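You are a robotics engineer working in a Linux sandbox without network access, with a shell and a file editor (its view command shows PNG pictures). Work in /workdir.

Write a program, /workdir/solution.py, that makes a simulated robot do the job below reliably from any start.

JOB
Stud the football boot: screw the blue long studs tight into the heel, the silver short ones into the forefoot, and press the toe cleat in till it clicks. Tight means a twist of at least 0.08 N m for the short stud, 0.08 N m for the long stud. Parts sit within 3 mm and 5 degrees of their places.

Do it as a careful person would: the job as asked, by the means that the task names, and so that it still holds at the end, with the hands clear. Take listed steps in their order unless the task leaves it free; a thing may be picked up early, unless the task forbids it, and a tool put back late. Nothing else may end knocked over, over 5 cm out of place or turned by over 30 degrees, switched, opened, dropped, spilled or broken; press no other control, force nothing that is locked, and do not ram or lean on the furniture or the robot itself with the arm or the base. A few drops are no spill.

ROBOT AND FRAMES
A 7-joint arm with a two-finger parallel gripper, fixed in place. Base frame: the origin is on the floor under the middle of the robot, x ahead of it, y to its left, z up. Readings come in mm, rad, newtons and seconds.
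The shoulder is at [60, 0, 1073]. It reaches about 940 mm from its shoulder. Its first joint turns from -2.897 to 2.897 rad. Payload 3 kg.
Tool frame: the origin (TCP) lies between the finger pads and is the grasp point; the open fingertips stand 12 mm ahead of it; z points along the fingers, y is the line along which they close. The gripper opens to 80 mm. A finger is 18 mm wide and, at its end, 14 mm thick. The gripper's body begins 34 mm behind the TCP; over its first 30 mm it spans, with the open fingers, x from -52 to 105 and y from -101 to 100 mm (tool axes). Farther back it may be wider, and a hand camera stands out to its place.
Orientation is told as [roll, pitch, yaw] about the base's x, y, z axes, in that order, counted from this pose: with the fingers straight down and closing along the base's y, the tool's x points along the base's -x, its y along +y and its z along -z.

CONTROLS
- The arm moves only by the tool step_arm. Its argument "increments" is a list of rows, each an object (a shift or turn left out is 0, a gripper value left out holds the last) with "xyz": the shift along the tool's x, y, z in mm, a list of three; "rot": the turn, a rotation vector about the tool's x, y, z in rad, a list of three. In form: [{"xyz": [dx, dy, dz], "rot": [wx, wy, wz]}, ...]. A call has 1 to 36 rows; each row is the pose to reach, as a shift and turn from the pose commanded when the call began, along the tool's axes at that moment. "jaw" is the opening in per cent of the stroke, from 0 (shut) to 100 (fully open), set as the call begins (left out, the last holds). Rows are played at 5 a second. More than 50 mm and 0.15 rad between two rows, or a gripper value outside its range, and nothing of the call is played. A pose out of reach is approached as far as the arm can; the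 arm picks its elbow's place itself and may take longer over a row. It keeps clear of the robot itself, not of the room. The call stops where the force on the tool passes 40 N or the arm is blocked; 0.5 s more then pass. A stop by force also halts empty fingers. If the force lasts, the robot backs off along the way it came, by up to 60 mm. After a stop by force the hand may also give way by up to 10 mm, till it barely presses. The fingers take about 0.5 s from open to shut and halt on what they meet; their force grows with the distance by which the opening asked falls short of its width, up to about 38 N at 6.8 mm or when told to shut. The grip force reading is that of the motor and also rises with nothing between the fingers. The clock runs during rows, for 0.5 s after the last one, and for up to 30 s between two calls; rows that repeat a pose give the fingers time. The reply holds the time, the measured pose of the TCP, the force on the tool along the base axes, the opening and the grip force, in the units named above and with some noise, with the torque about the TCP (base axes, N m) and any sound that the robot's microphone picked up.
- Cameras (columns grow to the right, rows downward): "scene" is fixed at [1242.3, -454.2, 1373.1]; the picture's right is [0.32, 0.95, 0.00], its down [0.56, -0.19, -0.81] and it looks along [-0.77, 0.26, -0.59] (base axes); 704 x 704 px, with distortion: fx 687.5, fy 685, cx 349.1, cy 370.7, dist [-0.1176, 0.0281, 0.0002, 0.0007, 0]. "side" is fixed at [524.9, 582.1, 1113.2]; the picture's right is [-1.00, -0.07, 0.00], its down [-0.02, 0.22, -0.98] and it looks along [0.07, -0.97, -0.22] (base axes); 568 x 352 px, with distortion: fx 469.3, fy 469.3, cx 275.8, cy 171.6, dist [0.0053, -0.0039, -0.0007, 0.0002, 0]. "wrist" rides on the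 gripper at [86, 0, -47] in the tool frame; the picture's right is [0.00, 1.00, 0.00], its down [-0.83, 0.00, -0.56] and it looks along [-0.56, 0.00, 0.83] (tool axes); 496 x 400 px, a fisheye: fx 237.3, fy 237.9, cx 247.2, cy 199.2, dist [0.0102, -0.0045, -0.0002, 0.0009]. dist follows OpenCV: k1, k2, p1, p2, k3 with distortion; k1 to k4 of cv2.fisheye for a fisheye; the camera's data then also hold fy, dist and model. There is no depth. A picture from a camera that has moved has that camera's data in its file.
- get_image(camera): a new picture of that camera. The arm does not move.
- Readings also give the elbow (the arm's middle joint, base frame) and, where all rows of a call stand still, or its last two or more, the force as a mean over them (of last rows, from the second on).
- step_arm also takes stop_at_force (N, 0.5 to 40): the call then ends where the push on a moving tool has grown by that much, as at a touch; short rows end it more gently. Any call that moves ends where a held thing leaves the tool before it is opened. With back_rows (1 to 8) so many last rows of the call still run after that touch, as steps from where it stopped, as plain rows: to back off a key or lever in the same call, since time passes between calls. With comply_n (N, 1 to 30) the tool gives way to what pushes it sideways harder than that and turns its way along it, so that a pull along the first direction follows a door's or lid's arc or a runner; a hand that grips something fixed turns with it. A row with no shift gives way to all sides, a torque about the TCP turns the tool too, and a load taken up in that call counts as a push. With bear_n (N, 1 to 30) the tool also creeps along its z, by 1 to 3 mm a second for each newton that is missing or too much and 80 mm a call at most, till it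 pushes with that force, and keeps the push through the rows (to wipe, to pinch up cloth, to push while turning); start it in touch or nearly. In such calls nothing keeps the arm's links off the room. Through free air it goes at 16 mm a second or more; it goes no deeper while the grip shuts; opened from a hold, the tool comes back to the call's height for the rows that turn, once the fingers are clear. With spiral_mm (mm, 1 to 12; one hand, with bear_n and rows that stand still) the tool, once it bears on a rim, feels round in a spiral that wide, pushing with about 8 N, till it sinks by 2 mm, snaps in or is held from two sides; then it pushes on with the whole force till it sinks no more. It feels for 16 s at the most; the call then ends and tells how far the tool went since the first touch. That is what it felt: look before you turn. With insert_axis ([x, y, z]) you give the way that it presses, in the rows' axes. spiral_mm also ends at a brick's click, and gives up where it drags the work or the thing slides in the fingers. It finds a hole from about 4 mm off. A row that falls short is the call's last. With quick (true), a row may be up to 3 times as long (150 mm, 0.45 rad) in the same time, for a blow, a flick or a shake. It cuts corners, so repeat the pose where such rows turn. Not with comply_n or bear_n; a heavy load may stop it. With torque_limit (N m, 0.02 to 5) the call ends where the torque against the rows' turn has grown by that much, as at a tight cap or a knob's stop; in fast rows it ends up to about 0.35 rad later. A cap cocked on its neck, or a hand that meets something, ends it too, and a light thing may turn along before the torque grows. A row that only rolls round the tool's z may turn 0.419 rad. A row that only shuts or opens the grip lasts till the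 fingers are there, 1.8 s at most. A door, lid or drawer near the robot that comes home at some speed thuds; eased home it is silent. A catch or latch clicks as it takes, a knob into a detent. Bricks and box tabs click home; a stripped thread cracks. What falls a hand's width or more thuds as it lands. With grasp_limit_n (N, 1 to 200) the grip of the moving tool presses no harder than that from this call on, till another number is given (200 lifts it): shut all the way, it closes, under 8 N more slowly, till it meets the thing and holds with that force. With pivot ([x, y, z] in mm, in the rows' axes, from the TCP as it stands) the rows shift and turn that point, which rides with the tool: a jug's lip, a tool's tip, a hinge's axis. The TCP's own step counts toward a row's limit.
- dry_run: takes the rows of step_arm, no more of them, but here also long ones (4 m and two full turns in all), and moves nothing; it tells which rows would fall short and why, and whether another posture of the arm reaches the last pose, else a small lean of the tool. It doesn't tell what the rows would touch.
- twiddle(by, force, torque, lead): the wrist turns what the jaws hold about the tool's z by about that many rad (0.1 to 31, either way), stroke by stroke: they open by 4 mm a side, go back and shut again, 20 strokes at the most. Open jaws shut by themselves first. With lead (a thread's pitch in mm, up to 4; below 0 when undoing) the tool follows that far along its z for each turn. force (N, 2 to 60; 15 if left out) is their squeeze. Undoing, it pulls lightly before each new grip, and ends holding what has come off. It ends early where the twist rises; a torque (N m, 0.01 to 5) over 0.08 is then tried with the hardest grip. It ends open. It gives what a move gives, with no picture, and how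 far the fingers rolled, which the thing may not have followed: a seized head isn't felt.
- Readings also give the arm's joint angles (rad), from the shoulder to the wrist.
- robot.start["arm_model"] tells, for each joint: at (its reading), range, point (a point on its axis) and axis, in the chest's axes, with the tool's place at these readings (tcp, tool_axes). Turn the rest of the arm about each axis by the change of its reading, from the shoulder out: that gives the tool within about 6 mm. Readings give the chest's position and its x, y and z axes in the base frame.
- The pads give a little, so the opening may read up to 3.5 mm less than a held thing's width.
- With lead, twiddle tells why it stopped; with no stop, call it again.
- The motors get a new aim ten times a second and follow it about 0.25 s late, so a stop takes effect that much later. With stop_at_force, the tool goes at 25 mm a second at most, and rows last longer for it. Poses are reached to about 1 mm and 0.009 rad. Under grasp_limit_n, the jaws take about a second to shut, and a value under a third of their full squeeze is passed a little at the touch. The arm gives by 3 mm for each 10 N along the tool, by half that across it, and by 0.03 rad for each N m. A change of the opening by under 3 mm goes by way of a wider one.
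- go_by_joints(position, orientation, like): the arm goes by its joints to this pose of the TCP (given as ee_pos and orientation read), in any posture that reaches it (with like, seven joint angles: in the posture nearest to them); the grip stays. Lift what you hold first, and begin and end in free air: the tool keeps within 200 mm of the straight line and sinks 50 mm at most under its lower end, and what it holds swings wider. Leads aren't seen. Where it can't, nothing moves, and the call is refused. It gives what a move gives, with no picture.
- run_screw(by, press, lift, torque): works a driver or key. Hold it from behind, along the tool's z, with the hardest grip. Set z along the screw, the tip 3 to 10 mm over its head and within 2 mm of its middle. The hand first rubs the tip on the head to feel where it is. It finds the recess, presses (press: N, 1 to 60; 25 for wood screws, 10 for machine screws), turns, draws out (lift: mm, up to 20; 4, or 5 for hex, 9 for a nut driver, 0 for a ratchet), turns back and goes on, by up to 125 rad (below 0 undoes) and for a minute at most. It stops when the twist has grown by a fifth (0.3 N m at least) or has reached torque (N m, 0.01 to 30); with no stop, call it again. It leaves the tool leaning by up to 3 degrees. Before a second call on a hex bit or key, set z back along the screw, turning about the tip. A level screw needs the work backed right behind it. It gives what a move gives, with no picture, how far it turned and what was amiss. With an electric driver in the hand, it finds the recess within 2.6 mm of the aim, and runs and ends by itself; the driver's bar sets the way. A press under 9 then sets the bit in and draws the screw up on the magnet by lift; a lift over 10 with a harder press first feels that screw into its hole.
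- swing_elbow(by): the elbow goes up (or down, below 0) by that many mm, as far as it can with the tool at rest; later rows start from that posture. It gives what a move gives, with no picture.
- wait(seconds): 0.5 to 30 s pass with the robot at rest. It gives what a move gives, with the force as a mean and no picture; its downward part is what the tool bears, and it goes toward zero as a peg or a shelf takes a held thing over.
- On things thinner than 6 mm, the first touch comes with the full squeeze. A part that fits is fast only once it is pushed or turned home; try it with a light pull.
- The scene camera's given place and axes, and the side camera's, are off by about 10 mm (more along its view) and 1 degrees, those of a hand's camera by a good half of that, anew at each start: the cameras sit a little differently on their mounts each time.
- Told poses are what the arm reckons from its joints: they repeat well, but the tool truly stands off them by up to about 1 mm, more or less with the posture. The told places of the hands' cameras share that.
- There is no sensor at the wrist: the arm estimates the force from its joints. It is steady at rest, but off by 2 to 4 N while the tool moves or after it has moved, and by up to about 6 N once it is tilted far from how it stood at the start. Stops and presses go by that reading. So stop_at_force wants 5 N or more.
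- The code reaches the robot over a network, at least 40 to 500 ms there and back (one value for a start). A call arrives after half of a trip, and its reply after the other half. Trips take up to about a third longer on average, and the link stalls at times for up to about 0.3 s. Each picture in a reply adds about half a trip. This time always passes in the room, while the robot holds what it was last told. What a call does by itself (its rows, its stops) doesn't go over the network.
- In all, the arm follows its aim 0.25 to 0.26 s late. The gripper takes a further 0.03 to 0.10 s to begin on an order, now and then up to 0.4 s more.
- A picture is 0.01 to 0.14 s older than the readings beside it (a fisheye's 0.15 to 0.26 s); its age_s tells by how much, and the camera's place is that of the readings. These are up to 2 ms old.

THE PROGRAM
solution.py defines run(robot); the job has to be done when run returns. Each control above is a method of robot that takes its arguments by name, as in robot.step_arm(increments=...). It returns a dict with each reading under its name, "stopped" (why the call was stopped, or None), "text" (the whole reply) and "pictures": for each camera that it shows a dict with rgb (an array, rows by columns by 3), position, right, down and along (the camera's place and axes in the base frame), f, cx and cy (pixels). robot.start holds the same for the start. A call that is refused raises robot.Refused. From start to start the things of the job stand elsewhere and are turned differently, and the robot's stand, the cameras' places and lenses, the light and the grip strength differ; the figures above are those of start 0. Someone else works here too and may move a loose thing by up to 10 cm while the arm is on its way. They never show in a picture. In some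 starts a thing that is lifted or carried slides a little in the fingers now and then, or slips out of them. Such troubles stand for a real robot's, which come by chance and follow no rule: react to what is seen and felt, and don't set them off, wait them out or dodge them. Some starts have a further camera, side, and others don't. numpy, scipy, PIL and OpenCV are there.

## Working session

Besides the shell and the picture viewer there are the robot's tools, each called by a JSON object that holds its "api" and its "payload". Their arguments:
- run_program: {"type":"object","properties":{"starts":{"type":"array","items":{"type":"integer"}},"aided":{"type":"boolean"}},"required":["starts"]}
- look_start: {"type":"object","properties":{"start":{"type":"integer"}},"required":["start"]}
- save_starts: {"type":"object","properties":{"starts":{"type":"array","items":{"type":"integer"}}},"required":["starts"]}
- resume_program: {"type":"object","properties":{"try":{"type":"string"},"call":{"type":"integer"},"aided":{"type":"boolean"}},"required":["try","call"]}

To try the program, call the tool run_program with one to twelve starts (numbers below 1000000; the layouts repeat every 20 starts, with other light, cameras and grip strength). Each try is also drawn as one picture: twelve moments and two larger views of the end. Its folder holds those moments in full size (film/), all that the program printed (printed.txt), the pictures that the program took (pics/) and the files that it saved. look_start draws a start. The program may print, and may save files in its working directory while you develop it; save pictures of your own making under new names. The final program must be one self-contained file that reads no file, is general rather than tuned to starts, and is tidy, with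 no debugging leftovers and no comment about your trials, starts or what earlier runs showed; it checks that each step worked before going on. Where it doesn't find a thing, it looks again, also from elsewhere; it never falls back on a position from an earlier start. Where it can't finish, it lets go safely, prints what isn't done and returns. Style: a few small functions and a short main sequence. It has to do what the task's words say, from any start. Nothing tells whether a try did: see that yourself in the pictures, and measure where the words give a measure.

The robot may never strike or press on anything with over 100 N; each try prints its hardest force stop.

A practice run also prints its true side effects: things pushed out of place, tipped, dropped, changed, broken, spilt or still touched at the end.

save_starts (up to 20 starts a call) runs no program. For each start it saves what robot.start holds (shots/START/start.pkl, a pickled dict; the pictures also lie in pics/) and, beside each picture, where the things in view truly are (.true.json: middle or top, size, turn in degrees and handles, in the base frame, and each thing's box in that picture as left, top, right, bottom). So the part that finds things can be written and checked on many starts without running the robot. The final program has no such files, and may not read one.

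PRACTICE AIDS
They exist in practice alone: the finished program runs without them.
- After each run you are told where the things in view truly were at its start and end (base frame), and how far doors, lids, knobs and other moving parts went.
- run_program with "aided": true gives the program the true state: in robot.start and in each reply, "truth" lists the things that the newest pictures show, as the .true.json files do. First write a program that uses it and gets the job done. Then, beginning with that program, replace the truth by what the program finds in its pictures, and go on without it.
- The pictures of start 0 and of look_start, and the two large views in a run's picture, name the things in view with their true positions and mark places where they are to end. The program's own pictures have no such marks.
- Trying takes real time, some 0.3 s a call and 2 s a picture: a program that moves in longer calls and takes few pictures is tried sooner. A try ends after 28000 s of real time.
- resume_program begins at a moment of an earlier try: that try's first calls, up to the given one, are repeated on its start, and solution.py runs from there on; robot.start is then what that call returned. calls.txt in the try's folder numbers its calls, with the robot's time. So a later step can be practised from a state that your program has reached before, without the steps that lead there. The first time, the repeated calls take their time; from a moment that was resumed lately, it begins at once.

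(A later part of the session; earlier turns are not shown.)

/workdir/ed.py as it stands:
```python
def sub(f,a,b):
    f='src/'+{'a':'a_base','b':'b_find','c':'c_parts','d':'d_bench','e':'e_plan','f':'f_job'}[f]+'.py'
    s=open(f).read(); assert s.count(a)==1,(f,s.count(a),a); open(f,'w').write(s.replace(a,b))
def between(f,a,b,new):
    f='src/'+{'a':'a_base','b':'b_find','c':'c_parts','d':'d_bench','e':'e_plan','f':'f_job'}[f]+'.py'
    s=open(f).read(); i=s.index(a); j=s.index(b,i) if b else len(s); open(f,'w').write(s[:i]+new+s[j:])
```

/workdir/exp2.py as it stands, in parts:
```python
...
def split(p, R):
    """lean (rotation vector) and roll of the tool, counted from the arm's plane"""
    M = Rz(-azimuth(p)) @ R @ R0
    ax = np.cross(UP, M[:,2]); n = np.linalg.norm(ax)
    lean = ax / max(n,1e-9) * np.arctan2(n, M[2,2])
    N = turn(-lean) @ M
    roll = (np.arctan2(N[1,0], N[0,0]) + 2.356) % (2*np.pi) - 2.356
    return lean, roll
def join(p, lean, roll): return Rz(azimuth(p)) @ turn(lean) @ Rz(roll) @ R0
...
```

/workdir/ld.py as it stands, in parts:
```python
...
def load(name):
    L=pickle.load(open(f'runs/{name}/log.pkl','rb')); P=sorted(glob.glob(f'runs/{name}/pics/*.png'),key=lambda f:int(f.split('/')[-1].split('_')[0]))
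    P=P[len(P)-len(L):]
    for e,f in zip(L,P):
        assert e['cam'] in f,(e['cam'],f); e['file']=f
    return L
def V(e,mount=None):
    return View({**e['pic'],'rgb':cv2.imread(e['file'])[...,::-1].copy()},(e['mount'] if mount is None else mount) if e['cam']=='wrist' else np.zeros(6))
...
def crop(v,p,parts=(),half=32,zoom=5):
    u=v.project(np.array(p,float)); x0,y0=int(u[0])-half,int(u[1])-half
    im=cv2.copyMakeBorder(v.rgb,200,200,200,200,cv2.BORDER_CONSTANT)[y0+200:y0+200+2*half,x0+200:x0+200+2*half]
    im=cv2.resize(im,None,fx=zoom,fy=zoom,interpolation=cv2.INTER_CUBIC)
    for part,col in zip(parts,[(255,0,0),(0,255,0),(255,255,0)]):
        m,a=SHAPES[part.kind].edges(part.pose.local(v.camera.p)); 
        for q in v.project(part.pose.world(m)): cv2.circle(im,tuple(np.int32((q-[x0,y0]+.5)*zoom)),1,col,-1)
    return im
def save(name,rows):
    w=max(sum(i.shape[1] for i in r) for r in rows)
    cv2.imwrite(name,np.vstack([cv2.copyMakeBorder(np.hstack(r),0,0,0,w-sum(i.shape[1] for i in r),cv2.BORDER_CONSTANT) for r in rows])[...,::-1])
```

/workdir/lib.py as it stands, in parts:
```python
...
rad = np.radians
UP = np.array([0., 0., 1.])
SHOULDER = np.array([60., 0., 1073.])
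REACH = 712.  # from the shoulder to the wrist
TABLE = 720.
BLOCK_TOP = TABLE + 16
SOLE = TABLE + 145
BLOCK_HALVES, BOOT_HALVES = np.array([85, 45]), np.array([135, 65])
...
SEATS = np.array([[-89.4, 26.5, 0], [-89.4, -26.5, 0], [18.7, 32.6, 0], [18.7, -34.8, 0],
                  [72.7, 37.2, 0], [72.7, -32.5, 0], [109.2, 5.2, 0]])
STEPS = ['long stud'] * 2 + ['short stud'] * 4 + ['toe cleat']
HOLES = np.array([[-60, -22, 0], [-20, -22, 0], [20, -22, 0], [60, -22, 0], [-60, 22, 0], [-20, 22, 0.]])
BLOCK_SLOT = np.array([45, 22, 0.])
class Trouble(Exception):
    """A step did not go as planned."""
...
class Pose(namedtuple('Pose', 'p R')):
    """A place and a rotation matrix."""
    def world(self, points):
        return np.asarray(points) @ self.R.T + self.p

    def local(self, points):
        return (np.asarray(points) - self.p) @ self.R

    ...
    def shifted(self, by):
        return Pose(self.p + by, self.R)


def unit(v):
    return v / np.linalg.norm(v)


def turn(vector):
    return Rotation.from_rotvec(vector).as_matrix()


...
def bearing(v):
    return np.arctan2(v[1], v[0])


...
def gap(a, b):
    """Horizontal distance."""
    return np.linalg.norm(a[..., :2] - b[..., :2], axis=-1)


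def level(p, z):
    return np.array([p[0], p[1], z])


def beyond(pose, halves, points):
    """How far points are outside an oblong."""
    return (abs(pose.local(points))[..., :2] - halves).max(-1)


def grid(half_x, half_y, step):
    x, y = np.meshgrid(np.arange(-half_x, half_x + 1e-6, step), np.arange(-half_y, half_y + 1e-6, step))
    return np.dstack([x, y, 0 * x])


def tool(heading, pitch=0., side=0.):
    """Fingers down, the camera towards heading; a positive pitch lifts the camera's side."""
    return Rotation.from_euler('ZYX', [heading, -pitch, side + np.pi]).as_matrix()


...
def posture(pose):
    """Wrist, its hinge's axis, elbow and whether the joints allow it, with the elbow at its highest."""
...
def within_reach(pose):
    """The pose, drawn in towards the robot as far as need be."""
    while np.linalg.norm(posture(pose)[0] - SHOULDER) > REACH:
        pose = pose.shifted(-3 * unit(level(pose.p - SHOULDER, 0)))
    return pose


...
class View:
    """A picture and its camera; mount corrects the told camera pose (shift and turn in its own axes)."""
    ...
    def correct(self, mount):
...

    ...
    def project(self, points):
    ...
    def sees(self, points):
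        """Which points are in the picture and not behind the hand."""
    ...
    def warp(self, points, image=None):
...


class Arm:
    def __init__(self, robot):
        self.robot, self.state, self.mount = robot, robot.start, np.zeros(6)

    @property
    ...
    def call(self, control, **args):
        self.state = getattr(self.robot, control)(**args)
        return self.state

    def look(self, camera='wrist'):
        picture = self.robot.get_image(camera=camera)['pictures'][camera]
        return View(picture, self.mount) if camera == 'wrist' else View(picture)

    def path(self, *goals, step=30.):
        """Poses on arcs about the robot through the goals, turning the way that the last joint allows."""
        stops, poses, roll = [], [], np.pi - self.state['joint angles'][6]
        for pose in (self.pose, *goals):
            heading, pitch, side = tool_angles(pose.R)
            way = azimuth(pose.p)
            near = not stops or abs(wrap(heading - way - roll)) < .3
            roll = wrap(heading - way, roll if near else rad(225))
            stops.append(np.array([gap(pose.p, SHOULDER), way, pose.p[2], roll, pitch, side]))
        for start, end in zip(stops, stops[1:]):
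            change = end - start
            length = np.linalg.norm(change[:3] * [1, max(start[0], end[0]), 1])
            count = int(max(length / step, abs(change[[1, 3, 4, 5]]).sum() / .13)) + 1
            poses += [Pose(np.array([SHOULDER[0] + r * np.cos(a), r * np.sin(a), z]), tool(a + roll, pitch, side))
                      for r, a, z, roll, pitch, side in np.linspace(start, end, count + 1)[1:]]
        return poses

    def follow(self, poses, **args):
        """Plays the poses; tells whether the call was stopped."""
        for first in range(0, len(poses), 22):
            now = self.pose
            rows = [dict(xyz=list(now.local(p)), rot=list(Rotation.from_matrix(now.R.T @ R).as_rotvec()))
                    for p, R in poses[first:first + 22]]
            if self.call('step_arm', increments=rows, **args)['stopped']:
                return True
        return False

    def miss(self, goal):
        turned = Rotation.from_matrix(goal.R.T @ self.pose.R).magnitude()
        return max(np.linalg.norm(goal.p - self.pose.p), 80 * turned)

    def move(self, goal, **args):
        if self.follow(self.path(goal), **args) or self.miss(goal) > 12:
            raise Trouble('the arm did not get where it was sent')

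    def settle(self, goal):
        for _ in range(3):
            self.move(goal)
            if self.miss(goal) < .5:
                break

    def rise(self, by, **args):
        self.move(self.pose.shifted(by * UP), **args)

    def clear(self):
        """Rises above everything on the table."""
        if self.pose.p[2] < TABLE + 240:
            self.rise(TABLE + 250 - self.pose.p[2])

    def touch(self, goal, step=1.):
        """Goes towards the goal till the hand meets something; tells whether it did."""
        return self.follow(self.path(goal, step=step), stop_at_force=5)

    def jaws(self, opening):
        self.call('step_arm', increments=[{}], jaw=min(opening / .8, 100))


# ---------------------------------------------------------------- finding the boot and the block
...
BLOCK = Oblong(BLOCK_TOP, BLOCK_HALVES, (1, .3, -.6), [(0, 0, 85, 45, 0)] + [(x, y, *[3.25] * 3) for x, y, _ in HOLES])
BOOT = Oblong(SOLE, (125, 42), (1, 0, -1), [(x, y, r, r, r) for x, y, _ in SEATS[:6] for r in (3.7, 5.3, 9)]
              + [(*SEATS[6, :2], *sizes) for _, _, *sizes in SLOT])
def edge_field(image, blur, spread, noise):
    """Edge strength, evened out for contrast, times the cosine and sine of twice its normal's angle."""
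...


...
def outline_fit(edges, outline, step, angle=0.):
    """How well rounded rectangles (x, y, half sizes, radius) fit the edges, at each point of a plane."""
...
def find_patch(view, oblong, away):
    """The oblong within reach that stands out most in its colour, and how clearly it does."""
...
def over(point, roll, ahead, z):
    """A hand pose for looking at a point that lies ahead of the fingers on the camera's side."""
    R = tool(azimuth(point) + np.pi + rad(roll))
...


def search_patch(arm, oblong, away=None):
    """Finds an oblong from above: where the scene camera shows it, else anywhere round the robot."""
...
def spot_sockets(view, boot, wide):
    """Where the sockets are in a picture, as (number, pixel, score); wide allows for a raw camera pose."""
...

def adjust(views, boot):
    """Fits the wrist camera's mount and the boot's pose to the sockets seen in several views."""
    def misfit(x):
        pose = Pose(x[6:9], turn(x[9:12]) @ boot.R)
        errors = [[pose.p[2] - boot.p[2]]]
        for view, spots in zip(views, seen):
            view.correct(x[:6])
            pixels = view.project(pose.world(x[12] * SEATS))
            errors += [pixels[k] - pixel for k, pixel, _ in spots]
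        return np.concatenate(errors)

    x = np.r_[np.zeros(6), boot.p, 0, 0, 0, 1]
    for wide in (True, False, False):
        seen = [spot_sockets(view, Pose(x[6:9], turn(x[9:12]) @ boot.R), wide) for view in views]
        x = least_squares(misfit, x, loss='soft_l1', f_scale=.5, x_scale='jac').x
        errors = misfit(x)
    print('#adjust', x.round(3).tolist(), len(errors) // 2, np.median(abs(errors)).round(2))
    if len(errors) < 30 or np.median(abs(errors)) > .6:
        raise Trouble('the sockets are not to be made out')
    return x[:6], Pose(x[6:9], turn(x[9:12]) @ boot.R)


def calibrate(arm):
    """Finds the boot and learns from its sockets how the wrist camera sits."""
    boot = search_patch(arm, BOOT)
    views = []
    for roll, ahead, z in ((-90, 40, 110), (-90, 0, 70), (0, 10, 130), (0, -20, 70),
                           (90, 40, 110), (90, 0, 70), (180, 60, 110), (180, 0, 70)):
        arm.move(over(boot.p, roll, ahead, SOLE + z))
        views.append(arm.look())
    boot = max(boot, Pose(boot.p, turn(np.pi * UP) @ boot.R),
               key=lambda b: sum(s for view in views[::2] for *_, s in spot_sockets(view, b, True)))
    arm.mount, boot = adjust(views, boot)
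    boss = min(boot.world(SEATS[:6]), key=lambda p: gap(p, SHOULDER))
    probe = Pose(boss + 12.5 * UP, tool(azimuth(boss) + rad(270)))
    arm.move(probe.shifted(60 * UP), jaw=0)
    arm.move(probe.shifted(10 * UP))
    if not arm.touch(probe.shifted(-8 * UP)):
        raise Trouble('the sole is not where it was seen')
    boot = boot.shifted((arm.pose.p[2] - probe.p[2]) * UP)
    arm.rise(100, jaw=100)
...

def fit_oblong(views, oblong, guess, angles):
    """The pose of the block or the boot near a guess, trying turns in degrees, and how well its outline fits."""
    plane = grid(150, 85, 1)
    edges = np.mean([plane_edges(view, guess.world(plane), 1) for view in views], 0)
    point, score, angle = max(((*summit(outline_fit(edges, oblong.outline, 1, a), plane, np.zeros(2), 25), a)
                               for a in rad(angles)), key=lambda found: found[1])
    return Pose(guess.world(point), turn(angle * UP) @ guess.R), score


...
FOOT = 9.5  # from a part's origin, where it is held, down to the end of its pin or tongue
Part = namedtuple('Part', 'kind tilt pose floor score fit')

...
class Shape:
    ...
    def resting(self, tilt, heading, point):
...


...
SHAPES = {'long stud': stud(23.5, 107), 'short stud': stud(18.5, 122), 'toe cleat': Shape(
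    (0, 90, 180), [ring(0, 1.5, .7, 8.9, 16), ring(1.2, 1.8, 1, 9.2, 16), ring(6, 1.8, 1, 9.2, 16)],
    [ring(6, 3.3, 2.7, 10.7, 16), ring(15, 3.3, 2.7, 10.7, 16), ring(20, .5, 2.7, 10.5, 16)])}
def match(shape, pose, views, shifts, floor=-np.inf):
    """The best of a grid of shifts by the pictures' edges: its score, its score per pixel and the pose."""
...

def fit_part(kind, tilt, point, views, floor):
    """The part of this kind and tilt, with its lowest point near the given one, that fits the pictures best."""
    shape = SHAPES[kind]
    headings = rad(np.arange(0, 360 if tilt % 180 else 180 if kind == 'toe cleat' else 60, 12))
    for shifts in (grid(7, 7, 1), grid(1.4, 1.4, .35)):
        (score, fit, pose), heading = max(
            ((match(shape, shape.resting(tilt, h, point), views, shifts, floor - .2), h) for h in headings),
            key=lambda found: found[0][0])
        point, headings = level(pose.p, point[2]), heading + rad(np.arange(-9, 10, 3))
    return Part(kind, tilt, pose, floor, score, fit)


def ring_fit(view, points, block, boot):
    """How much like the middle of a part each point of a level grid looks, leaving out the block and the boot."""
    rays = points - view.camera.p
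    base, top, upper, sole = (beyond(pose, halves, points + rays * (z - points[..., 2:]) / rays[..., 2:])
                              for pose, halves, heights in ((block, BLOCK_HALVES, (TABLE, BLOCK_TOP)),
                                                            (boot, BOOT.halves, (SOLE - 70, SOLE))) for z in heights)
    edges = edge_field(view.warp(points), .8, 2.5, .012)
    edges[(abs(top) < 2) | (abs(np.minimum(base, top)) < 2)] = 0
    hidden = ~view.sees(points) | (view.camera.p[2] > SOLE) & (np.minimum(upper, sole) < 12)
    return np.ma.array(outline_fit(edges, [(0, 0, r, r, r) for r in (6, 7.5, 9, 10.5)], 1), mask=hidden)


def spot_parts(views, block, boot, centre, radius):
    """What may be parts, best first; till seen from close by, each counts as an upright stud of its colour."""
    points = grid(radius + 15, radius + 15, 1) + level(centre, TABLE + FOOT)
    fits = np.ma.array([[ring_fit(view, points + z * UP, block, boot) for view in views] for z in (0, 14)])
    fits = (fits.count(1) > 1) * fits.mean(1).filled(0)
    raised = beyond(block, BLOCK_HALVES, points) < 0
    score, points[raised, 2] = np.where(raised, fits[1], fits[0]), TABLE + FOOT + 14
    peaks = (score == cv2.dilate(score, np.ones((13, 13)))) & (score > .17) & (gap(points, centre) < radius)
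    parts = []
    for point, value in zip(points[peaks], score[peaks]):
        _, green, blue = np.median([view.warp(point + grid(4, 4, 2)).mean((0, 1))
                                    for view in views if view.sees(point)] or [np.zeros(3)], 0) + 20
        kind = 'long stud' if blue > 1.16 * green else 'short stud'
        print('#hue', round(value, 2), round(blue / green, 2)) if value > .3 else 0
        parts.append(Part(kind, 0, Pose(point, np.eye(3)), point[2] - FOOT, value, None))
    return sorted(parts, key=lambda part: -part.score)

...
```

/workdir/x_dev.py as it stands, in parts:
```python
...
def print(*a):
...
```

View /workdir/v/a.png

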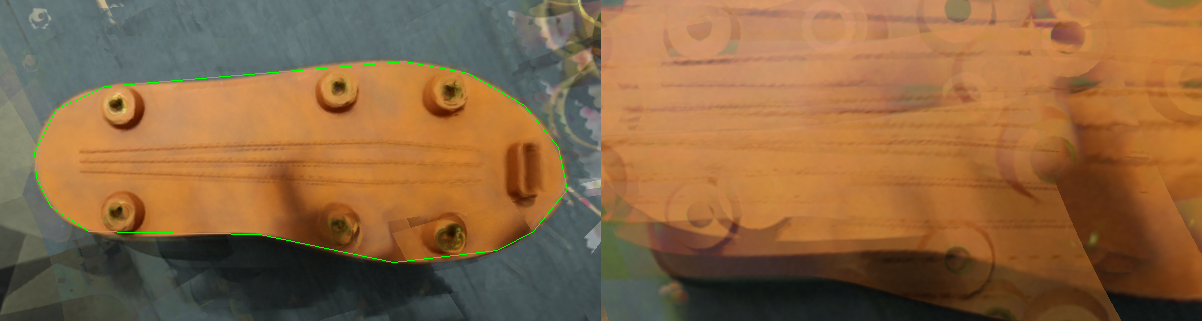

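```bash
cd /workdir && cp -r src src_028
python3 - <<'E'
from ed import *
sub('a',"""STEPS = [""","""# Half the sole's outline; its face lies below the sockets' mouths.
TREAD = np.array([[-134, 8, -7], [-122, 27, -7], [-100, 38, -7], [-10, 37, -7], [50, 51, -7], [100, 45, -7],
                  [122, 30, -7], [134, 12, -7]])
STEPS = [""")
sub('a',"""    while np.linalg.norm(posture(pose)[0] - SHOULDER) > REACH:
        pose = pose.shifted(-3 * unit(level(pose.p - SHOULDER, 0)))
""","""    while (excess := np.linalg.norm(posture(pose)[0] - SHOULDER) - REACH) > 0:
        pose = pose.shifted(-(excess + 1) * unit(level(pose.p - SHOULDER, 0)))
""")
sub('a',"""        self.robot, self.state, self.mount = robot, robot.start, np.zeros(6)
""","""        self.robot, self.state, self.mount, self.clicked = robot, robot.start, np.zeros(6), False
        self.first_view, self.first_pose = View(robot.start['pictures']['wrist']), self.pose
""")
sub('a',"""        self.state = getattr(self.robot, control)(**args)
        return self.state
""","""        self.state = getattr(self.robot, control)(**args)
        for sound in (self.state.get('heard') or '').split(', '):
            self.clicked = {'snap': True, 'pop': False}.get(sound, self.clicked)
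        return self.state
""")
sub('a',"""    def path(self""","""    def would_see(self, pose, points):
        \"\"\"Whether the wrist camera would show all these points with the hand at that pose.\"\"\"
        return self.first_view.sees(self.first_pose.world(pose.local(points))).all()

    def path(self""")
between('a',"    def follow(","    def jaws(",'''    def follow(self, poses, **args):
        """Plays the poses; tells whether the hand was stopped on the way."""
        for first in range(0, len(poses), 22):
            now, leg = self.pose, poses[first:first + 22]
            rows = [dict(xyz=list(now.local(p)), rot=list(Rotation.from_matrix(now.R.T @ R).as_rotvec()))
                    for p, R in leg]
            if self.call('step_arm', increments=rows, **args)['stopped']:
                return True
            if self.miss(leg[-1]) > 12:
                raise Trouble('the arm did not get where it was sent')
        return False

    def miss(self, goal):
        turned = Rotation.from_matrix(goal.R.T @ self.pose.R).magnitude()
        return max(np.linalg.norm(goal.p - self.pose.p), 70 * turned)

    def glide(self, poses, **args):
        if self.follow(poses, **args):
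            raise Trouble('the hand met something or lost what it held')

    def move(self, goal, **args):
        self.glide([within_reach(pose) for pose in self.path(goal)[:-1]] + [goal], **args)

    def settle(self, goal):
        self.move(goal)
        if self.miss(goal) > .7:
            self.move(goal)

    def rise(self, by):
        self.move(self.pose.shifted(by * UP))

    def clear(self):
        """Rises above everything on the table and turns the fingers straight down."""
        if self.pose.p[2] < TABLE + 240:
            self.move(within_reach(Pose(level(self.pose.p, TABLE + 250), self.pose.R)))
        if self.pose.R[2, 2] > -.95:
            self.move(within_reach(Pose(self.pose.p, tool(bearing(self.pose.R[:, 0])))))
            self.call('swing_elbow', by=200)

    def touch(self, goal, step=1.):
        """Goes towards the goal till the hand meets something; tells whether it did."""
        return self.follow(self.path(goal, step=step), stop_at_force=5)

''')
between('b',"def adjust(","def fit_oblong(",'''def adjust(views, boot):
    """Fits the wrist camera's mount, and the pose of the boot on its stand, to the sockets seen in several views."""
    def placed(x):
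        R = turn(x[8:]) @ boot.R
        return Pose(level(x[6:8], SOLE + abs(R[2, :2]) @ [115, 55]), R)

    def misfit(x):
        errors = [x[8:10]]
        for view, spots in zip(views, seen):
            view.correct(x[:6])
            pixels = view.project(placed(x).world(SEATS))
            errors += [pixels[k] - pixel for k, pixel, _ in spots]
        return np.concatenate(errors)

    x = np.r_[np.zeros(6), boot.p[:2], 0, 0, 0]
    for wide in (True, False, False, False):
        seen = [spot_sockets(view, placed(x), wide) for view in views]
        x = least_squares(misfit, x, loss='soft_l1', f_scale=.5, x_scale='jac').x
        errors = misfit(x)
    print('#adjust', x.round(3).tolist(), placed(x).p[2].round(1), len(errors) // 2, np.median(abs(errors)).round(2))
    if len(errors) < 30 or np.median(abs(errors)) > .8:
        raise Trouble('the sockets are not to be made out')
    return x[:6], placed(x)


def calibrate(arm):
    """Finds the boot and learns from its sockets how the wrist camera sits."""
    boot = search_patch(arm, BOOT)
    views = []
    for roll, ahead, z in ((-90, 40, 110), (-90, 0, 70), (0, 10, 130), (0, -20, 70),
                           (90, 40, 110), (90, 0, 70), (180, 60, 110), (180, 0, 70)):
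        arm.move(over(boot.p, roll, ahead, SOLE + z))
        views.append(arm.look())
    boot = max(boot, Pose(boot.p, turn(np.pi * UP) @ boot.R),
               key=lambda b: sum(s for view in views[::2] for *_, s in spot_sockets(view, b, True)))
    arm.mount, boot = adjust(views, boot)
    return boot, views


''')
E
cat src/[a-f]_*.py > lib.py; python3 --version; cat > t14.py <<'E'
from ld import *
import sys,lib
lib.print=lambda *a: None
out={}
for s in sys.argv[1:]:
    L=load(s); cal=[V(x,np.zeros(6)) for x in L if x['who'].startswith('calibrate')][:8]
    first=[x for x in L if x['who'].startswith('search_patch') and x['cam']=='wrist'][0]
    boot,_=find_patch(V(first,np.zeros(6)),BOOT,None)
    boot=max(boot, Pose(boot.p, turn(np.pi * UP) @ boot.R), key=lambda b: sum(s for view in cal[::2] for *_, s in spot_sockets(view, b, True)))
    mount,boot=adjust(cal,boot); out[s]=(mount,tuple(boot))
    T={}
    for e in L:
        for t in e['truth'] or []:
            if t['name'] in STEPS and t['centre'][2]>860 and e['who'].endswith('look_at_seat'):
                k=gap(boot.world(SEATS),np.array(t['centre'])).argmin()
                T.setdefault(k,np.array(t['centre'])-boot.world(SEATS[k])-[0,0,6 if k<2 else 4])
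    print(s,(mount[:3]-L[-1]['mount'][:3]).round(1),boot.p.round(1),np.degrees(boot.R[2,:2]).round(2),' '.join(str(T[k].round(1)) for k in sorted(T)),flush=True)
pickle.dump(out,open(f'cal_{sys.argv[1]}.pkl','wb'))
E
(python3 t14.py 028_start{80,82,85,89,92,93} > o1.txt &  python3 t14.py 028_start{94,95,96,97,99,101} > o2.txt; wait); cat o1.txt o2.txt | sed 's/  */ /g'
```

```text
Python 3.13.15
028_start80 [-0. 0.7 -0.1] [746.6 -46.9 865.1] [0.01 0.09] [ 0.6 -1.4 -0.1] [ 0.3 -0.2 -0. ] [-0.2 -0.6 -0.2]
028_start82 [ 0. 0. -1.] [ 433.4 -441.5 865.1] [-0. 0.05] [-0.6 0.6 -0.1] [-0.7 0.5 -0. ] [-0.9 0.3 -0.1] [-1.5 1. -0. ] [-0.6 0.5 -0.1]
028_start85 [ 0. -0.1 0.2] [280.2 629.6 866.6] [-0.78 -0. ] [ 2.7 -0. 5.2] [22.5 9.8 5.2]
028_start89 [-0. 0.3 -0.3] [ 35.1 710.7 865.2] [-0.09 -0.05] [-0.4 -0.8 4.6] [-0.3 -1.4 -0.4] [-0. -1.4 -0.2] [-0.1 -1.2 -0.2] [-0.2 -1.3 -0.1] [-0.1 -1.5 -0.2] [-1.8 0.2 -0.1]
028_start92 [ 0.2 0.7 -2.2] [571.1 525. 865.6] [-0.28 0.04] [ 0.1 -1.8 -1.1] [ 0.1 -2.2 -1. ] [ 0.4 -1.1 -0.5] [ 0.5 -1.5 -0.5] [-0.5 -1.9 -0.3]
028_start93 [-0.1 -0.1 0.7] [455.5 419.9 865. ] [0.02 0. ] [ 0.9 -0.3 -0. ] [-0.2 0.1 -0. ] [ 0. -0.9 -0. ] [-0.3 -0.3 -0. ] [ 0.4 -0.8 -0.1] [-0.3 -1.9 -0.1] [ 1.4 -0.8 -0.1]
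028_start94 [-0. -0.2 -0.5] [602.9 486.7 865.2] [-0.04 -0.09] [-1.1 -0.3 -0.2] [-1.7 0.2 -0.3] [-1.1 -1.1 -0.1] [-0.8 -1.3 -0.2] [-1. -1.2 -0.1] [-0.5 -1.3 -0.2] [-1.6 -2.8 -0.1]
028_start95 [-0.1 1.2 -1.5] [535.1 390.9 865.9] [-0.26 -0.36] [-1.1 1.6 -1.1] [-0.6 1.3 -1.4] [-1.2 2.1 -0.6] [ 0.2 2.2 -1. ] [-1.2 2.8 -0.3] [-0.6 2.1 -0.7] [ 0.4 4. -0.3]
028_start96 [ 0. 0.6 -1.1] [377.2 554.9 865.7] [0.22 0.25] [-1.1 0.8 -0.5] [-1.5 0.5 -0.2] [-0.9 0.3 -0.9] [-0.5 0.2 -0.6] [-0.2 0.5 -1.1] [-0.6 0.1 -0.8] [ 0.6 -2.1 -1.1]
028_start97 [-0.1 0.1 -0.3] [374.6 641.8 865.6] [0.25 0.09] [-0.9 -0.8 -0.2] [-0.8 -1. -0.2] [-1.2 -0.6 -0.7] [-0.6 -0.9 -0.6] [-0.8 -0.6 -0.9] [-0.7 -1.2 -0.8] [ 0.6 0.4 -1.1]
028_start99 [ 0. 0.5 -0.2] [ 34.5 702.3 865.2] [-0.09 0.05] [ 0.5 0.4 -0.4] [ 0.2 -0.1 -0.3] [ 1.7 -0.2 -0.2] [ 1.1 -0.3 -0.2] [ 1.7 0.2 -0.1] [ 1.1 -0.7 -0.1] [ 2.4 0.6 -0.1]
028_start101 [-0. 0.3 -1.4] [413.7 446.2 865.2] [-0.05 0.1 ] [-0.3 -0.7 -0.3] [-0.6 -1. -0.2] [-0.7 -1.2 4.8] [ 0.4 -0.9 -0.1] [ 0.6 -0.9 -0.2] [ 0.5 -0.9 -0.1] [ 0.7 0.6 -0.1]
```

```bash
cd /workdir && python3 - <<'E'
from ed import *
sub('c',"Part = namedtuple('Part', 'kind tilt pose floor score fit')",
"""CLEAR_FIT = .57  # a part whose outline fits the pictures less well is taken for something else
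Part = namedtuple('Part', 'kind tilt pose floor score fit lift', defaults=(None, 0))""")
between('c',"def fit_part(",None,'''def fit_part(kind, tilt, point, views, floor):
    """The part of this kind and tilt, with its lowest point near the given one, that fits the pictures best.

    It is placed at the given height; its lift tells how much higher it shows.
    """
    shape, heading, lift = SHAPES[kind], 0, 0
    all_round = range(0, 360 if tilt % 180 else 180 if kind == 'toe cleat' else 60, 12)
    for turns, lifts, shifts in ((all_round, [0], grid(7, 7, 1)), ([0], range(-3, 3), grid(2, 2, .5)),
                                 (range(-9, 10, 3), [0], grid(1.4, 1.4, .35))):
        score, fit, pose, heading, lift = max(
            ((*match(shape, shape.resting(tilt, h, point + z * UP), views, shifts, floor + z - .2), h, z)
             for h, z in product(heading + rad(turns), np.add(lift, lifts))), key=lambda found: found[0])
        point = level(pose.p, point[2])
    return Part(kind, tilt, pose.shifted(-lift * UP), floor, score, fit, lift)


def over_sole(boot, points):
    x, y, _ = np.moveaxis(boot.local(points), -1, 0)
    return abs(y) < np.interp(x, TREAD[:, 0], TREAD[:, 1], 0, 0)


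def ring_fit(view, points, block, boot):
    """How much like the middle of a part each point of a level grid looks, leaving out the block and the boot."""
    rays = points - view.camera.p
    base, top, upper, sole = (beyond(pose, halves, points + rays * (z - points[..., 2:]) / rays[..., 2:])
                              for pose, halves, heights in ((block, BLOCK_HALVES, (TABLE, BLOCK_TOP)),
                                                            (boot, BOOT.halves, (SOLE - 70, SOLE))) for z in heights)
    edges = edge_field(view.warp(points), .8, 2.5, .012)
    edges[(abs(top) < 2) | (abs(np.minimum(base, top)) < 2)] = 0
    hidden = ~view.sees(points) | (points[0, 0, 2] < SOLE < view.camera.p[2]) & (np.minimum(upper, sole) < 9)
    return np.ma.array(outline_fit(edges, [(0, 0, r, r, r) for r in (6, 7.5, 9, 10.5)], 1), mask=hidden)


def spot_parts(views, block, boot, centre, radius):
    """What may be parts, best first; till seen from close by, each counts as an upright stud of its colour."""
    points = grid(radius + 15, radius + 15, 1) + level(centre, 0)
    floors = np.select([over_sole(boot, points), beyond(block, BLOCK_HALVES, points) < 0],
                       [boot.p[2] + TREAD[0, 2], BLOCK_TOP], TABLE)
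    score = np.zeros(floors.shape)
    for floor in np.unique(floors):
        fits = np.ma.array([ring_fit(view, points + (floor + FOOT) * UP, block, boot) for view in views])
        score += (floors == floor) * (fits.count(0) > 1) * fits.mean(0).filled(0)
    for seat in boot.world(SEATS):
        score[gap(points, seat) < 14] = 0
    peaks = (score == cv2.dilate(score, np.ones((13, 13)))) & (score > .17) & (gap(points, centre) < radius)
    parts = []
    for point, floor, value in zip(points[peaks], floors[peaks], score[peaks]):
        point[2] = floor + FOOT
        _, green, blue = np.median([view.warp(point + grid(4, 4, 2)).mean((0, 1))
                                    for view in views if view.sees(point)], 0) + 20
        parts.append(Part('long stud' if blue > 1.1 * green else 'short stud', 0, Pose(point, np.eye(3)), floor, value))
    return sorted(parts, key=lambda part: -part.score)


def identify(spot, views, block):
    """The part that best explains close views of a spot: lying on a surface, or stuck in the block."""
    point = spot.pose.p
    views, outside = [view for view in views if view.sees(point)], beyond(block, BLOCK_HALVES, point)
    guesses = [(kind, tilt, floor, floor) for floor in ((TABLE, BLOCK_TOP) if abs(outside) < 4 else [spot.floor])
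               for kind in SHAPES if (kind == 'long stud') == (spot.kind == 'long stud')
               for tilt in SHAPES[kind].rests]
    if gap(block.world(HOLES), point).min() < 7:
        guesses.append((spot.kind, 0, BLOCK_TOP - 5.5, BLOCK_TOP))
    if gap(block.world(BLOCK_SLOT), point) < 12:
        guesses.append(('toe cleat', 0, BLOCK_TOP + 1, BLOCK_TOP + 7))
    return max((fit_part(kind, tilt, level(point, foot), views, floor) for kind, tilt, foot, floor in guesses),
               key=lambda part: part.score)
''')
E
cat src/[a-f]_*.py > lib.py; cat t11.py; cat t13.py | head -40
```

```text
from ld import *
import collections
# dataset of inspect triples
D=[]
for d in sorted(glob.glob('runs/028_*')):
    n=d.split('/')[1]; L=load(n); I=[e for e in L if e['who']=='look_round/inspect']
    for k in range(0,len(I)-2,3):
        es=I[k:k+3]; c=np.mean([Pose(*e['pose']).world([25,0,0]) for e in es],0)
        T={}
        for e in es:
            for t in e['truth']:
                if t['name'] in STEPS and gap(np.array(t['centre']),c)<50 and t['centre'][2]<800: T[tuple(t['centre'])]=t
        for e in es: e['truth']=None
        D.append(dict(name=n,es=es,c=c,T=list(T.values()),block=es[0]['extra'].get('block') or L[-1]['extra']['block'],boot=L[-1]['extra']['boot']))
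pickle.dump(D,open('insp.pkl','wb'))
C=collections.Counter((t['name'],t['tilt'],t['centre'][2]) for d in D for t in d['T'])
print(len(D),sorted(C.items()))
from ld import *
import sys
for s in sys.argv[1:]:
    L=load(f'028_start{s}'); vs=[V(e,np.zeros(6)) for e in L if e['who'].startswith('calibrate')][:8]
    e=[e for e in L if e['extra']][0]; boot=Pose(*e['extra']['boot']); mount=e['mount']
    for v in vs: v.correct(mount)
    seen=[spot_sockets(v,boot,False) for v in vs]
    base=dict(vs[0].picture)
    def misfit(x,free,z):
        x=x.copy()
        for i in range(12,17):
            if i not in free: x[i]=0
        pose=Pose(x[6:9],turn(x[9:12])@boot.R); er=[[pose.p[2]-z]]
        for v,sp in zip(vs,seen):
            v.correct(x[:6]); v.picture.update(f=base['f']*(1+x[13]),fy=base['fy']*(1+x[13]),cx=base['cx']+x[14],cy=base['cy']+x[15],dist=[base['dist'][0]+x[16],*base['dist'][1:]])
            px=v.project(pose.world((1+x[12])*SEATS)); er+=[px[k]-p for k,p,_ in sp]
        return np.concatenate(er)
    x0=np.r_[mount,boot.p,np.zeros(8)]; o=[]
    for free in ((12,),(),(13,),(13,14,15)):
        r=least_squares(misfit,x0,args=(free,boot.p[2]),loss='soft_l1',f_scale=.5,x_scale='jac')
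        o.append('c%.1f dz%.1f %s'%(r.cost,r.x[2]-mount[2],r.x[list(free)].round(3)))
    print(s,' | '.join(o),flush=True)
```

```bash
cd /workdir && cat > t15.py <<'E'
from ld import *
import sys,time
cal={}
for f in glob.glob('cal_*.pkl'): cal.update(pickle.load(open(f,'rb')))
D=pickle.load(open('insp.pkl','rb'))[int(sys.argv[1])::4]
for d in D:
    if d['name'] not in cal: continue
    t0=time.time(); mount,boot=cal[d['name']]; boot=Pose(*boot); views=[V(e,mount) for e in d['es']]; block=Pose(*d['block']); c=d['c']
    if beyond(block,BLOCK_HALVES,c)<50:
        b,sc=fit_oblong(views,BLOCK,block,np.arange(-3,3.1,.75)); block=b if sc>.4 else block; print('B',d['name'],round(sc,2))
    found=[]
    for spot in spot_parts(views,block,boot,c,55)[:6]:
        if all(gap(spot.pose.p,p.pose.p)>13 for p in found):
            p=identify(spot,views,block); found+=[p] if p.fit>CLEAR_FIT else []
            t=min(d['T'],key=lambda t:gap(np.array(t['centre']),p.pose.p),default=None)
            g=gap(np.array(t['centre']),p.pose.p) if t else 99
            print('T' if g<8 else 'F',d['name'],d['es'][0]['call'],round(spot.score,2),p.kind[0],p.tilt,'fit',round(p.fit,2),'lift',p.lift,*(('true',t['name'][0],t['tilt'],round(g,1),'OK' if t['name']==p.kind and abs(t['tilt']-p.tilt)<9 else 'BAD') if g<8 else ()))
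    for t in d['T']:
        if gap(np.array(t['centre']),c)<30 and all(gap(np.array(t['centre']),p.pose.p)>8 for p in found): print('MISS',d['name'],d['es'][0]['call'],t['name'],t['tilt'],t['centre'],[round(e['pose'][0][2]) for e in d['es']])
    print('time',round(time.time()-t0,1),flush=True)
E
export OMP_NUM_THREADS=1 OPENBLAS_NUM_THREADS=1; (timeout 560 python3 t15.py 0 > o1.txt & timeout 560 python3 t15.py 2 > o2.txt; wait); cat o1.txt o2.txt > o.txt; grep -c OK o.txt; grep -E 'BAD|MISS' o.txt; grep '^F' o.txt | awk '$8>0.48' ; grep OK o.txt | awk '{print $8}' | sort -n | head -12 | xargs; grep OK o.txt | awk '{print $2,$10}' | sort | uniq -c | awk '{printf "%s:%s(%s) ",substr($2,10),$3,$1}'; grep time o.txt | awk '{s+=$2} END {print s/NR, NR}'; grep '^B' o.txt | awk '{print $3}' | sort -n | head -12 | xargs
```

```text
104
T 028_start80 40 0.31 t 0 fit 0.37 lift 1 true l 0 7.0 BAD
T 028_start80 164 0.2 s 40 fit 0.42 lift 1 true s 0 6.8 BAD
T 028_start82 627 0.25 s 180 fit 0.29 lift -2 true s 122 4.2 BAD
MISS 028_start82 627 short stud 122 [417.0, -536.0, 729.0] [898, 897, 849]
T 028_start89 597 0.23 s 40 fit 0.43 lift -1 true s 0 5.7 BAD
T 028_start92 271 0.18 t 0 fit 0.4 lift -1 true s 0 6.3 BAD
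T 028_start94 237 0.21 t 0 fit 0.4 lift -2 true s 0 6.3 BAD
T 028_start96 310 0.24 s 40 fit 0.55 lift -2 true s 0 4.5 BAD
T 028_start97 320 0.19 t 0 fit 0.32 lift 1 true s 180 6.1 BAD
MISS 028_start82 401 short stud 122 [417.0, -536.0, 729.0] [896, 898, 849]
MISS 028_start82 481 short stud 122 [417.0, -536.0, 729.0] [898, 897, 848]
T 028_start82 516 0.26 s 180 fit 0.31 lift 0 true s 122 4.7 BAD
MISS 028_start82 516 short stud 122 [417.0, -536.0, 729.0] [849, 898, 897]
T 028_start89 327 0.2 t 0 fit 0.35 lift 0 true s 0 6.3 BAD
T 028_start89 540 0.21 t 90 fit 0.36 lift -1 true s 40 6.6 BAD
T 028_start93 541 0.51 t 0 fit 1.19 lift 2 true t 180 0.5 BAD
T 028_start96 238 0.23 t 0 fit 0.29 lift -3 true s 0 7.9 BAD
F 028_start101 40 0.45 l 0 fit 0.97 lift -1
F 028_start80 164 0.24 t 90 fit 0.54 lift -1
F 028_start82 203 0.2 t 180 fit 0.5 lift 2
F 028_start82 494 0.2 t 90 fit 0.52 lift 2
F 028_start82 528 0.31 t 90 fit 0.59 lift -3
F 028_start82 588 0.2 t 90 fit 0.54 lift 2
F 028_start82 652 0.27 t 90 fit 0.53 lift -3
F 028_start82 652 0.27 t 90 fit 0.53 lift -3
F 028_start82 652 0.2 t 90 fit 0.49 lift -3
F 028_start82 652 0.19 t 90 fit 0.5 lift -3
F 028_start82 686 0.32 t 90 fit 0.62 lift -2
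F 028_start89 484 0.19 t 90 fit 0.49 lift -2
F 028_start89 519 0.26 t 90 fit 0.53 lift -2
F 028_start89 519 0.19 t 90 fit 0.53 lift -2
F 028_start92 271 0.24 t 0 fit 0.94 lift 0
F 028_start92 431 0.32 t 90 fit 0.71 lift -3
F 028_start92 538 0.26 t 90 fit 0.66 lift -3
F 028_start97 741 0.34 t 90 fit 0.67 lift -2
F 028_start99 448 0.5 t 90 fit 0.53 lift -3
F 028_start80 101 0.24 t 0 fit 0.61 lift -3
F 028_start82 276 0.28 t 180 fit 0.6 lift -3
F 028_start82 639 0.21 t 90 fit 0.49 lift 2
F 028_start82 639 0.2 t 90 fit 0.51 lift -3
F 028_start82 699 0.21 t 90 fit 0.49 lift -3
F 028_start82 732 0.2 s 122 fit 0.57 lift 1
F 028_start82 757 0.24 t 90 fit 0.52 lift 2
F 028_start89 225 0.38 t 90 fit 0.61 lift -2
F 028_start92 406 0.21 t 90 fit 0.53 lift -3
F 028_start95 41 0.31 t 180 fit 0.58 lift -3
F 028_start96 238 0.28 t 90 fit 0.51 lift 1
F 028_start96 238 0.27 t 0 fit 0.49 lift -2
F 028_start96 376 0.24 t 90 fit 0.58 lift -3
F 028_start97 754 0.23 t 0 fit 0.71 lift 2
0.29 0.41 0.47 0.66 0.67 0.76 0.78 0.78 0.78 0.79 0.79 0.79
101:-1(3) 101:-2(1) 101:0(4) 80:0(4) 82:-2(1) 82:0(1) 82:1(5) 85:0(6) 89:-1(6) 89:0(7) 92:-1(4) 92:-2(1) 92:-3(1) 92:0(4) 92:1(1) 93:-1(1) 93:0(9) 93:1(2) 94:-1(2) 94:0(3) 95:0(7) 95:1(2) 96:-3(1) 96:0(5) 96:1(2) 97:-1(2) 97:0(7) 97:1(3) 97:2(2) 99:-1(1) 99:0(2) 99:1(3) 99:2(1) 7.54552 134
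0.49 0.51 0.51 0.54 0.54 0.55 0.56 0.59 0.61 0.62 0.63 0.65
```

```bash
cd /workdir
cat src/[a-f]_*.py > lib.py; grep ' true t' o.txt | cut -d' ' -f2- ; echo; grep OK o.txt | awk '$8<0.8' | cut -d' ' -f2-
cat > z.py <<'E'
from ld import *
cal={}
for f in glob.glob('cal_*.pkl'): cal.update(pickle.load(open(f,'rb')))
D=pickle.load(open('insp.pkl','rb')); rows=[]
for n,c in (('92',431),('97',741),('97',754),('89',225),('80',101),('95',41),('93',541)):
    d=[d for d in D if d['name']=='028_start'+n and d['es'][0]['call']==c][0]
    mount,boot=cal[d['name']]; boot=Pose(*boot); views=[V(e,mount) for e in d['es']]; block=Pose(*d['block'])
    if beyond(block,BLOCK_HALVES,d['c'])<50: block,_=fit_oblong(views,BLOCK,block,np.arange(-3,3.1,.75))
    P=[identify(s,views,block) for s in spot_parts(views,block,boot,d['c'],55)[:6]]
    p=max((p for p in P if p.kind=='toe cleat'),key=lambda p:p.fit); print(n,c,p.tilt,round(p.fit,2),round(p.score),p.pose.p.round(),beyond(block,BLOCK_HALVES,p.pose.p).round())
    rows.append([crop(v,p.pose.p,[p],half=36,zoom=3) for v in views])
save('v/a.png',[rows[i]+rows[i+1] for i in (0,2,4)]+[rows[6]])
E
python3 z.py
```

```text
028_start82 528 0.34 t 0 fit 1.04 lift 1 true t 0 1.7 OK
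028_start82 686 0.36 t 0 fit 1.1 lift 1 true t 0 1.4 OK
028_start89 484 0.38 t 0 fit 1.2 lift 0 true t 0 1.3 OK
028_start89 519 0.37 t 0 fit 0.99 lift 0 true t 0 1.0 OK
028_start89 873 0.57 t 0 fit 1.23 lift 0 true t 0 1.7 OK
028_start92 394 0.48 t 0 fit 1.1 lift 0 true t 0 1.4 OK
028_start93 650 0.44 t 180 fit 1.11 lift 0 true t 180 0.5 OK
028_start93 805 0.43 t 0 fit 1.3 lift 1 true t 0 0.6 OK
028_start94 394 0.26 t 0 fit 1.13 lift 0 true t 0 1.0 OK
028_start96 434 0.51 t 0 fit 1.13 lift 1 true t 0 1.2 OK
028_start97 895 0.46 t 0 fit 1.2 lift 0 true t 0 1.4 OK
028_start97 895 0.29 t 0 fit 0.41 lift 1 true t 0 5.8 OK
028_start99 448 0.44 t 180 fit 1.01 lift 2 true t 180 1.1 OK
028_start89 459 0.44 t 0 fit 1.2 lift 0 true t 0 1.2 OK
028_start89 660 0.48 t 0 fit 1.28 lift 0 true t 0 1.7 OK
028_start92 452 0.38 t 0 fit 1.01 lift 1 true t 0 1.6 OK
028_start92 486 0.37 t 0 fit 0.97 lift -1 true t 0 0.3 OK
028_start93 541 0.51 t 0 fit 1.19 lift 2 true t 180 0.5 BAD
028_start93 702 0.56 t 90 fit 1.22 lift 0 true t 90 0.5 OK
028_start95 41 0.53 t 90 fit 1.02 lift 1 true t 90 2.5 OK
028_start95 584 0.59 t 90 fit 1.09 lift 1 true t 90 2.3 OK
028_start99 501 0.56 t 90 fit 1.07 lift 1 true t 90 2.0 OK

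028_start82 203 0.63 s 0 fit 0.78 lift 1 true s 0 1.1 OK
028_start89 295 0.43 s 40 fit 0.66 lift -1 true s 40 1.1 OK
028_start89 597 0.62 s 0 fit 0.79 lift -1 true s 0 0.9 OK
028_start92 271 0.17 s 0 fit 0.47 lift -3 true s 0 1.7 OK
028_start96 310 0.67 s 0 fit 0.79 lift -3 true s 0 1.8 OK
028_start97 440 0.42 s 90 fit 0.78 lift 0 true s 90 0.6 OK
028_start97 766 0.42 s 122 fit 0.76 lift 1 true s 122 1.8 OK
028_start97 895 0.29 t 0 fit 0.41 lift 1 true t 0 5.8 OK
028_start82 481 0.23 s 122 fit 0.29 lift -2 true s 122 1.5 OK
028_start89 540 0.51 s 40 fit 0.67 lift -1 true s 40 1.4 OK
028_start92 193 0.59 s 0 fit 0.78 lift -2 true s 0 0.2 OK
028_start99 196 0.56 s 0 fit 0.79 lift 1 true s 0 0.8 OK
92 431 90 0.71 227 [787. 264. 742.] -22.0
97 741 90 0.67 216 [648. 334. 742.] -22.0
97 754 0 0.71 118 [262. 629. 730.] 355.0
89 225 90 0.61 100 [437. 689. 742.] -24.0
80 101 0 0.61 117 [ 517. -436.  730.] 109.0
95 41 90 1.02 377 [824. 154. 726.] 36.0
93 541 0 1.19 251 [747. 180. 730.] 41.0
```

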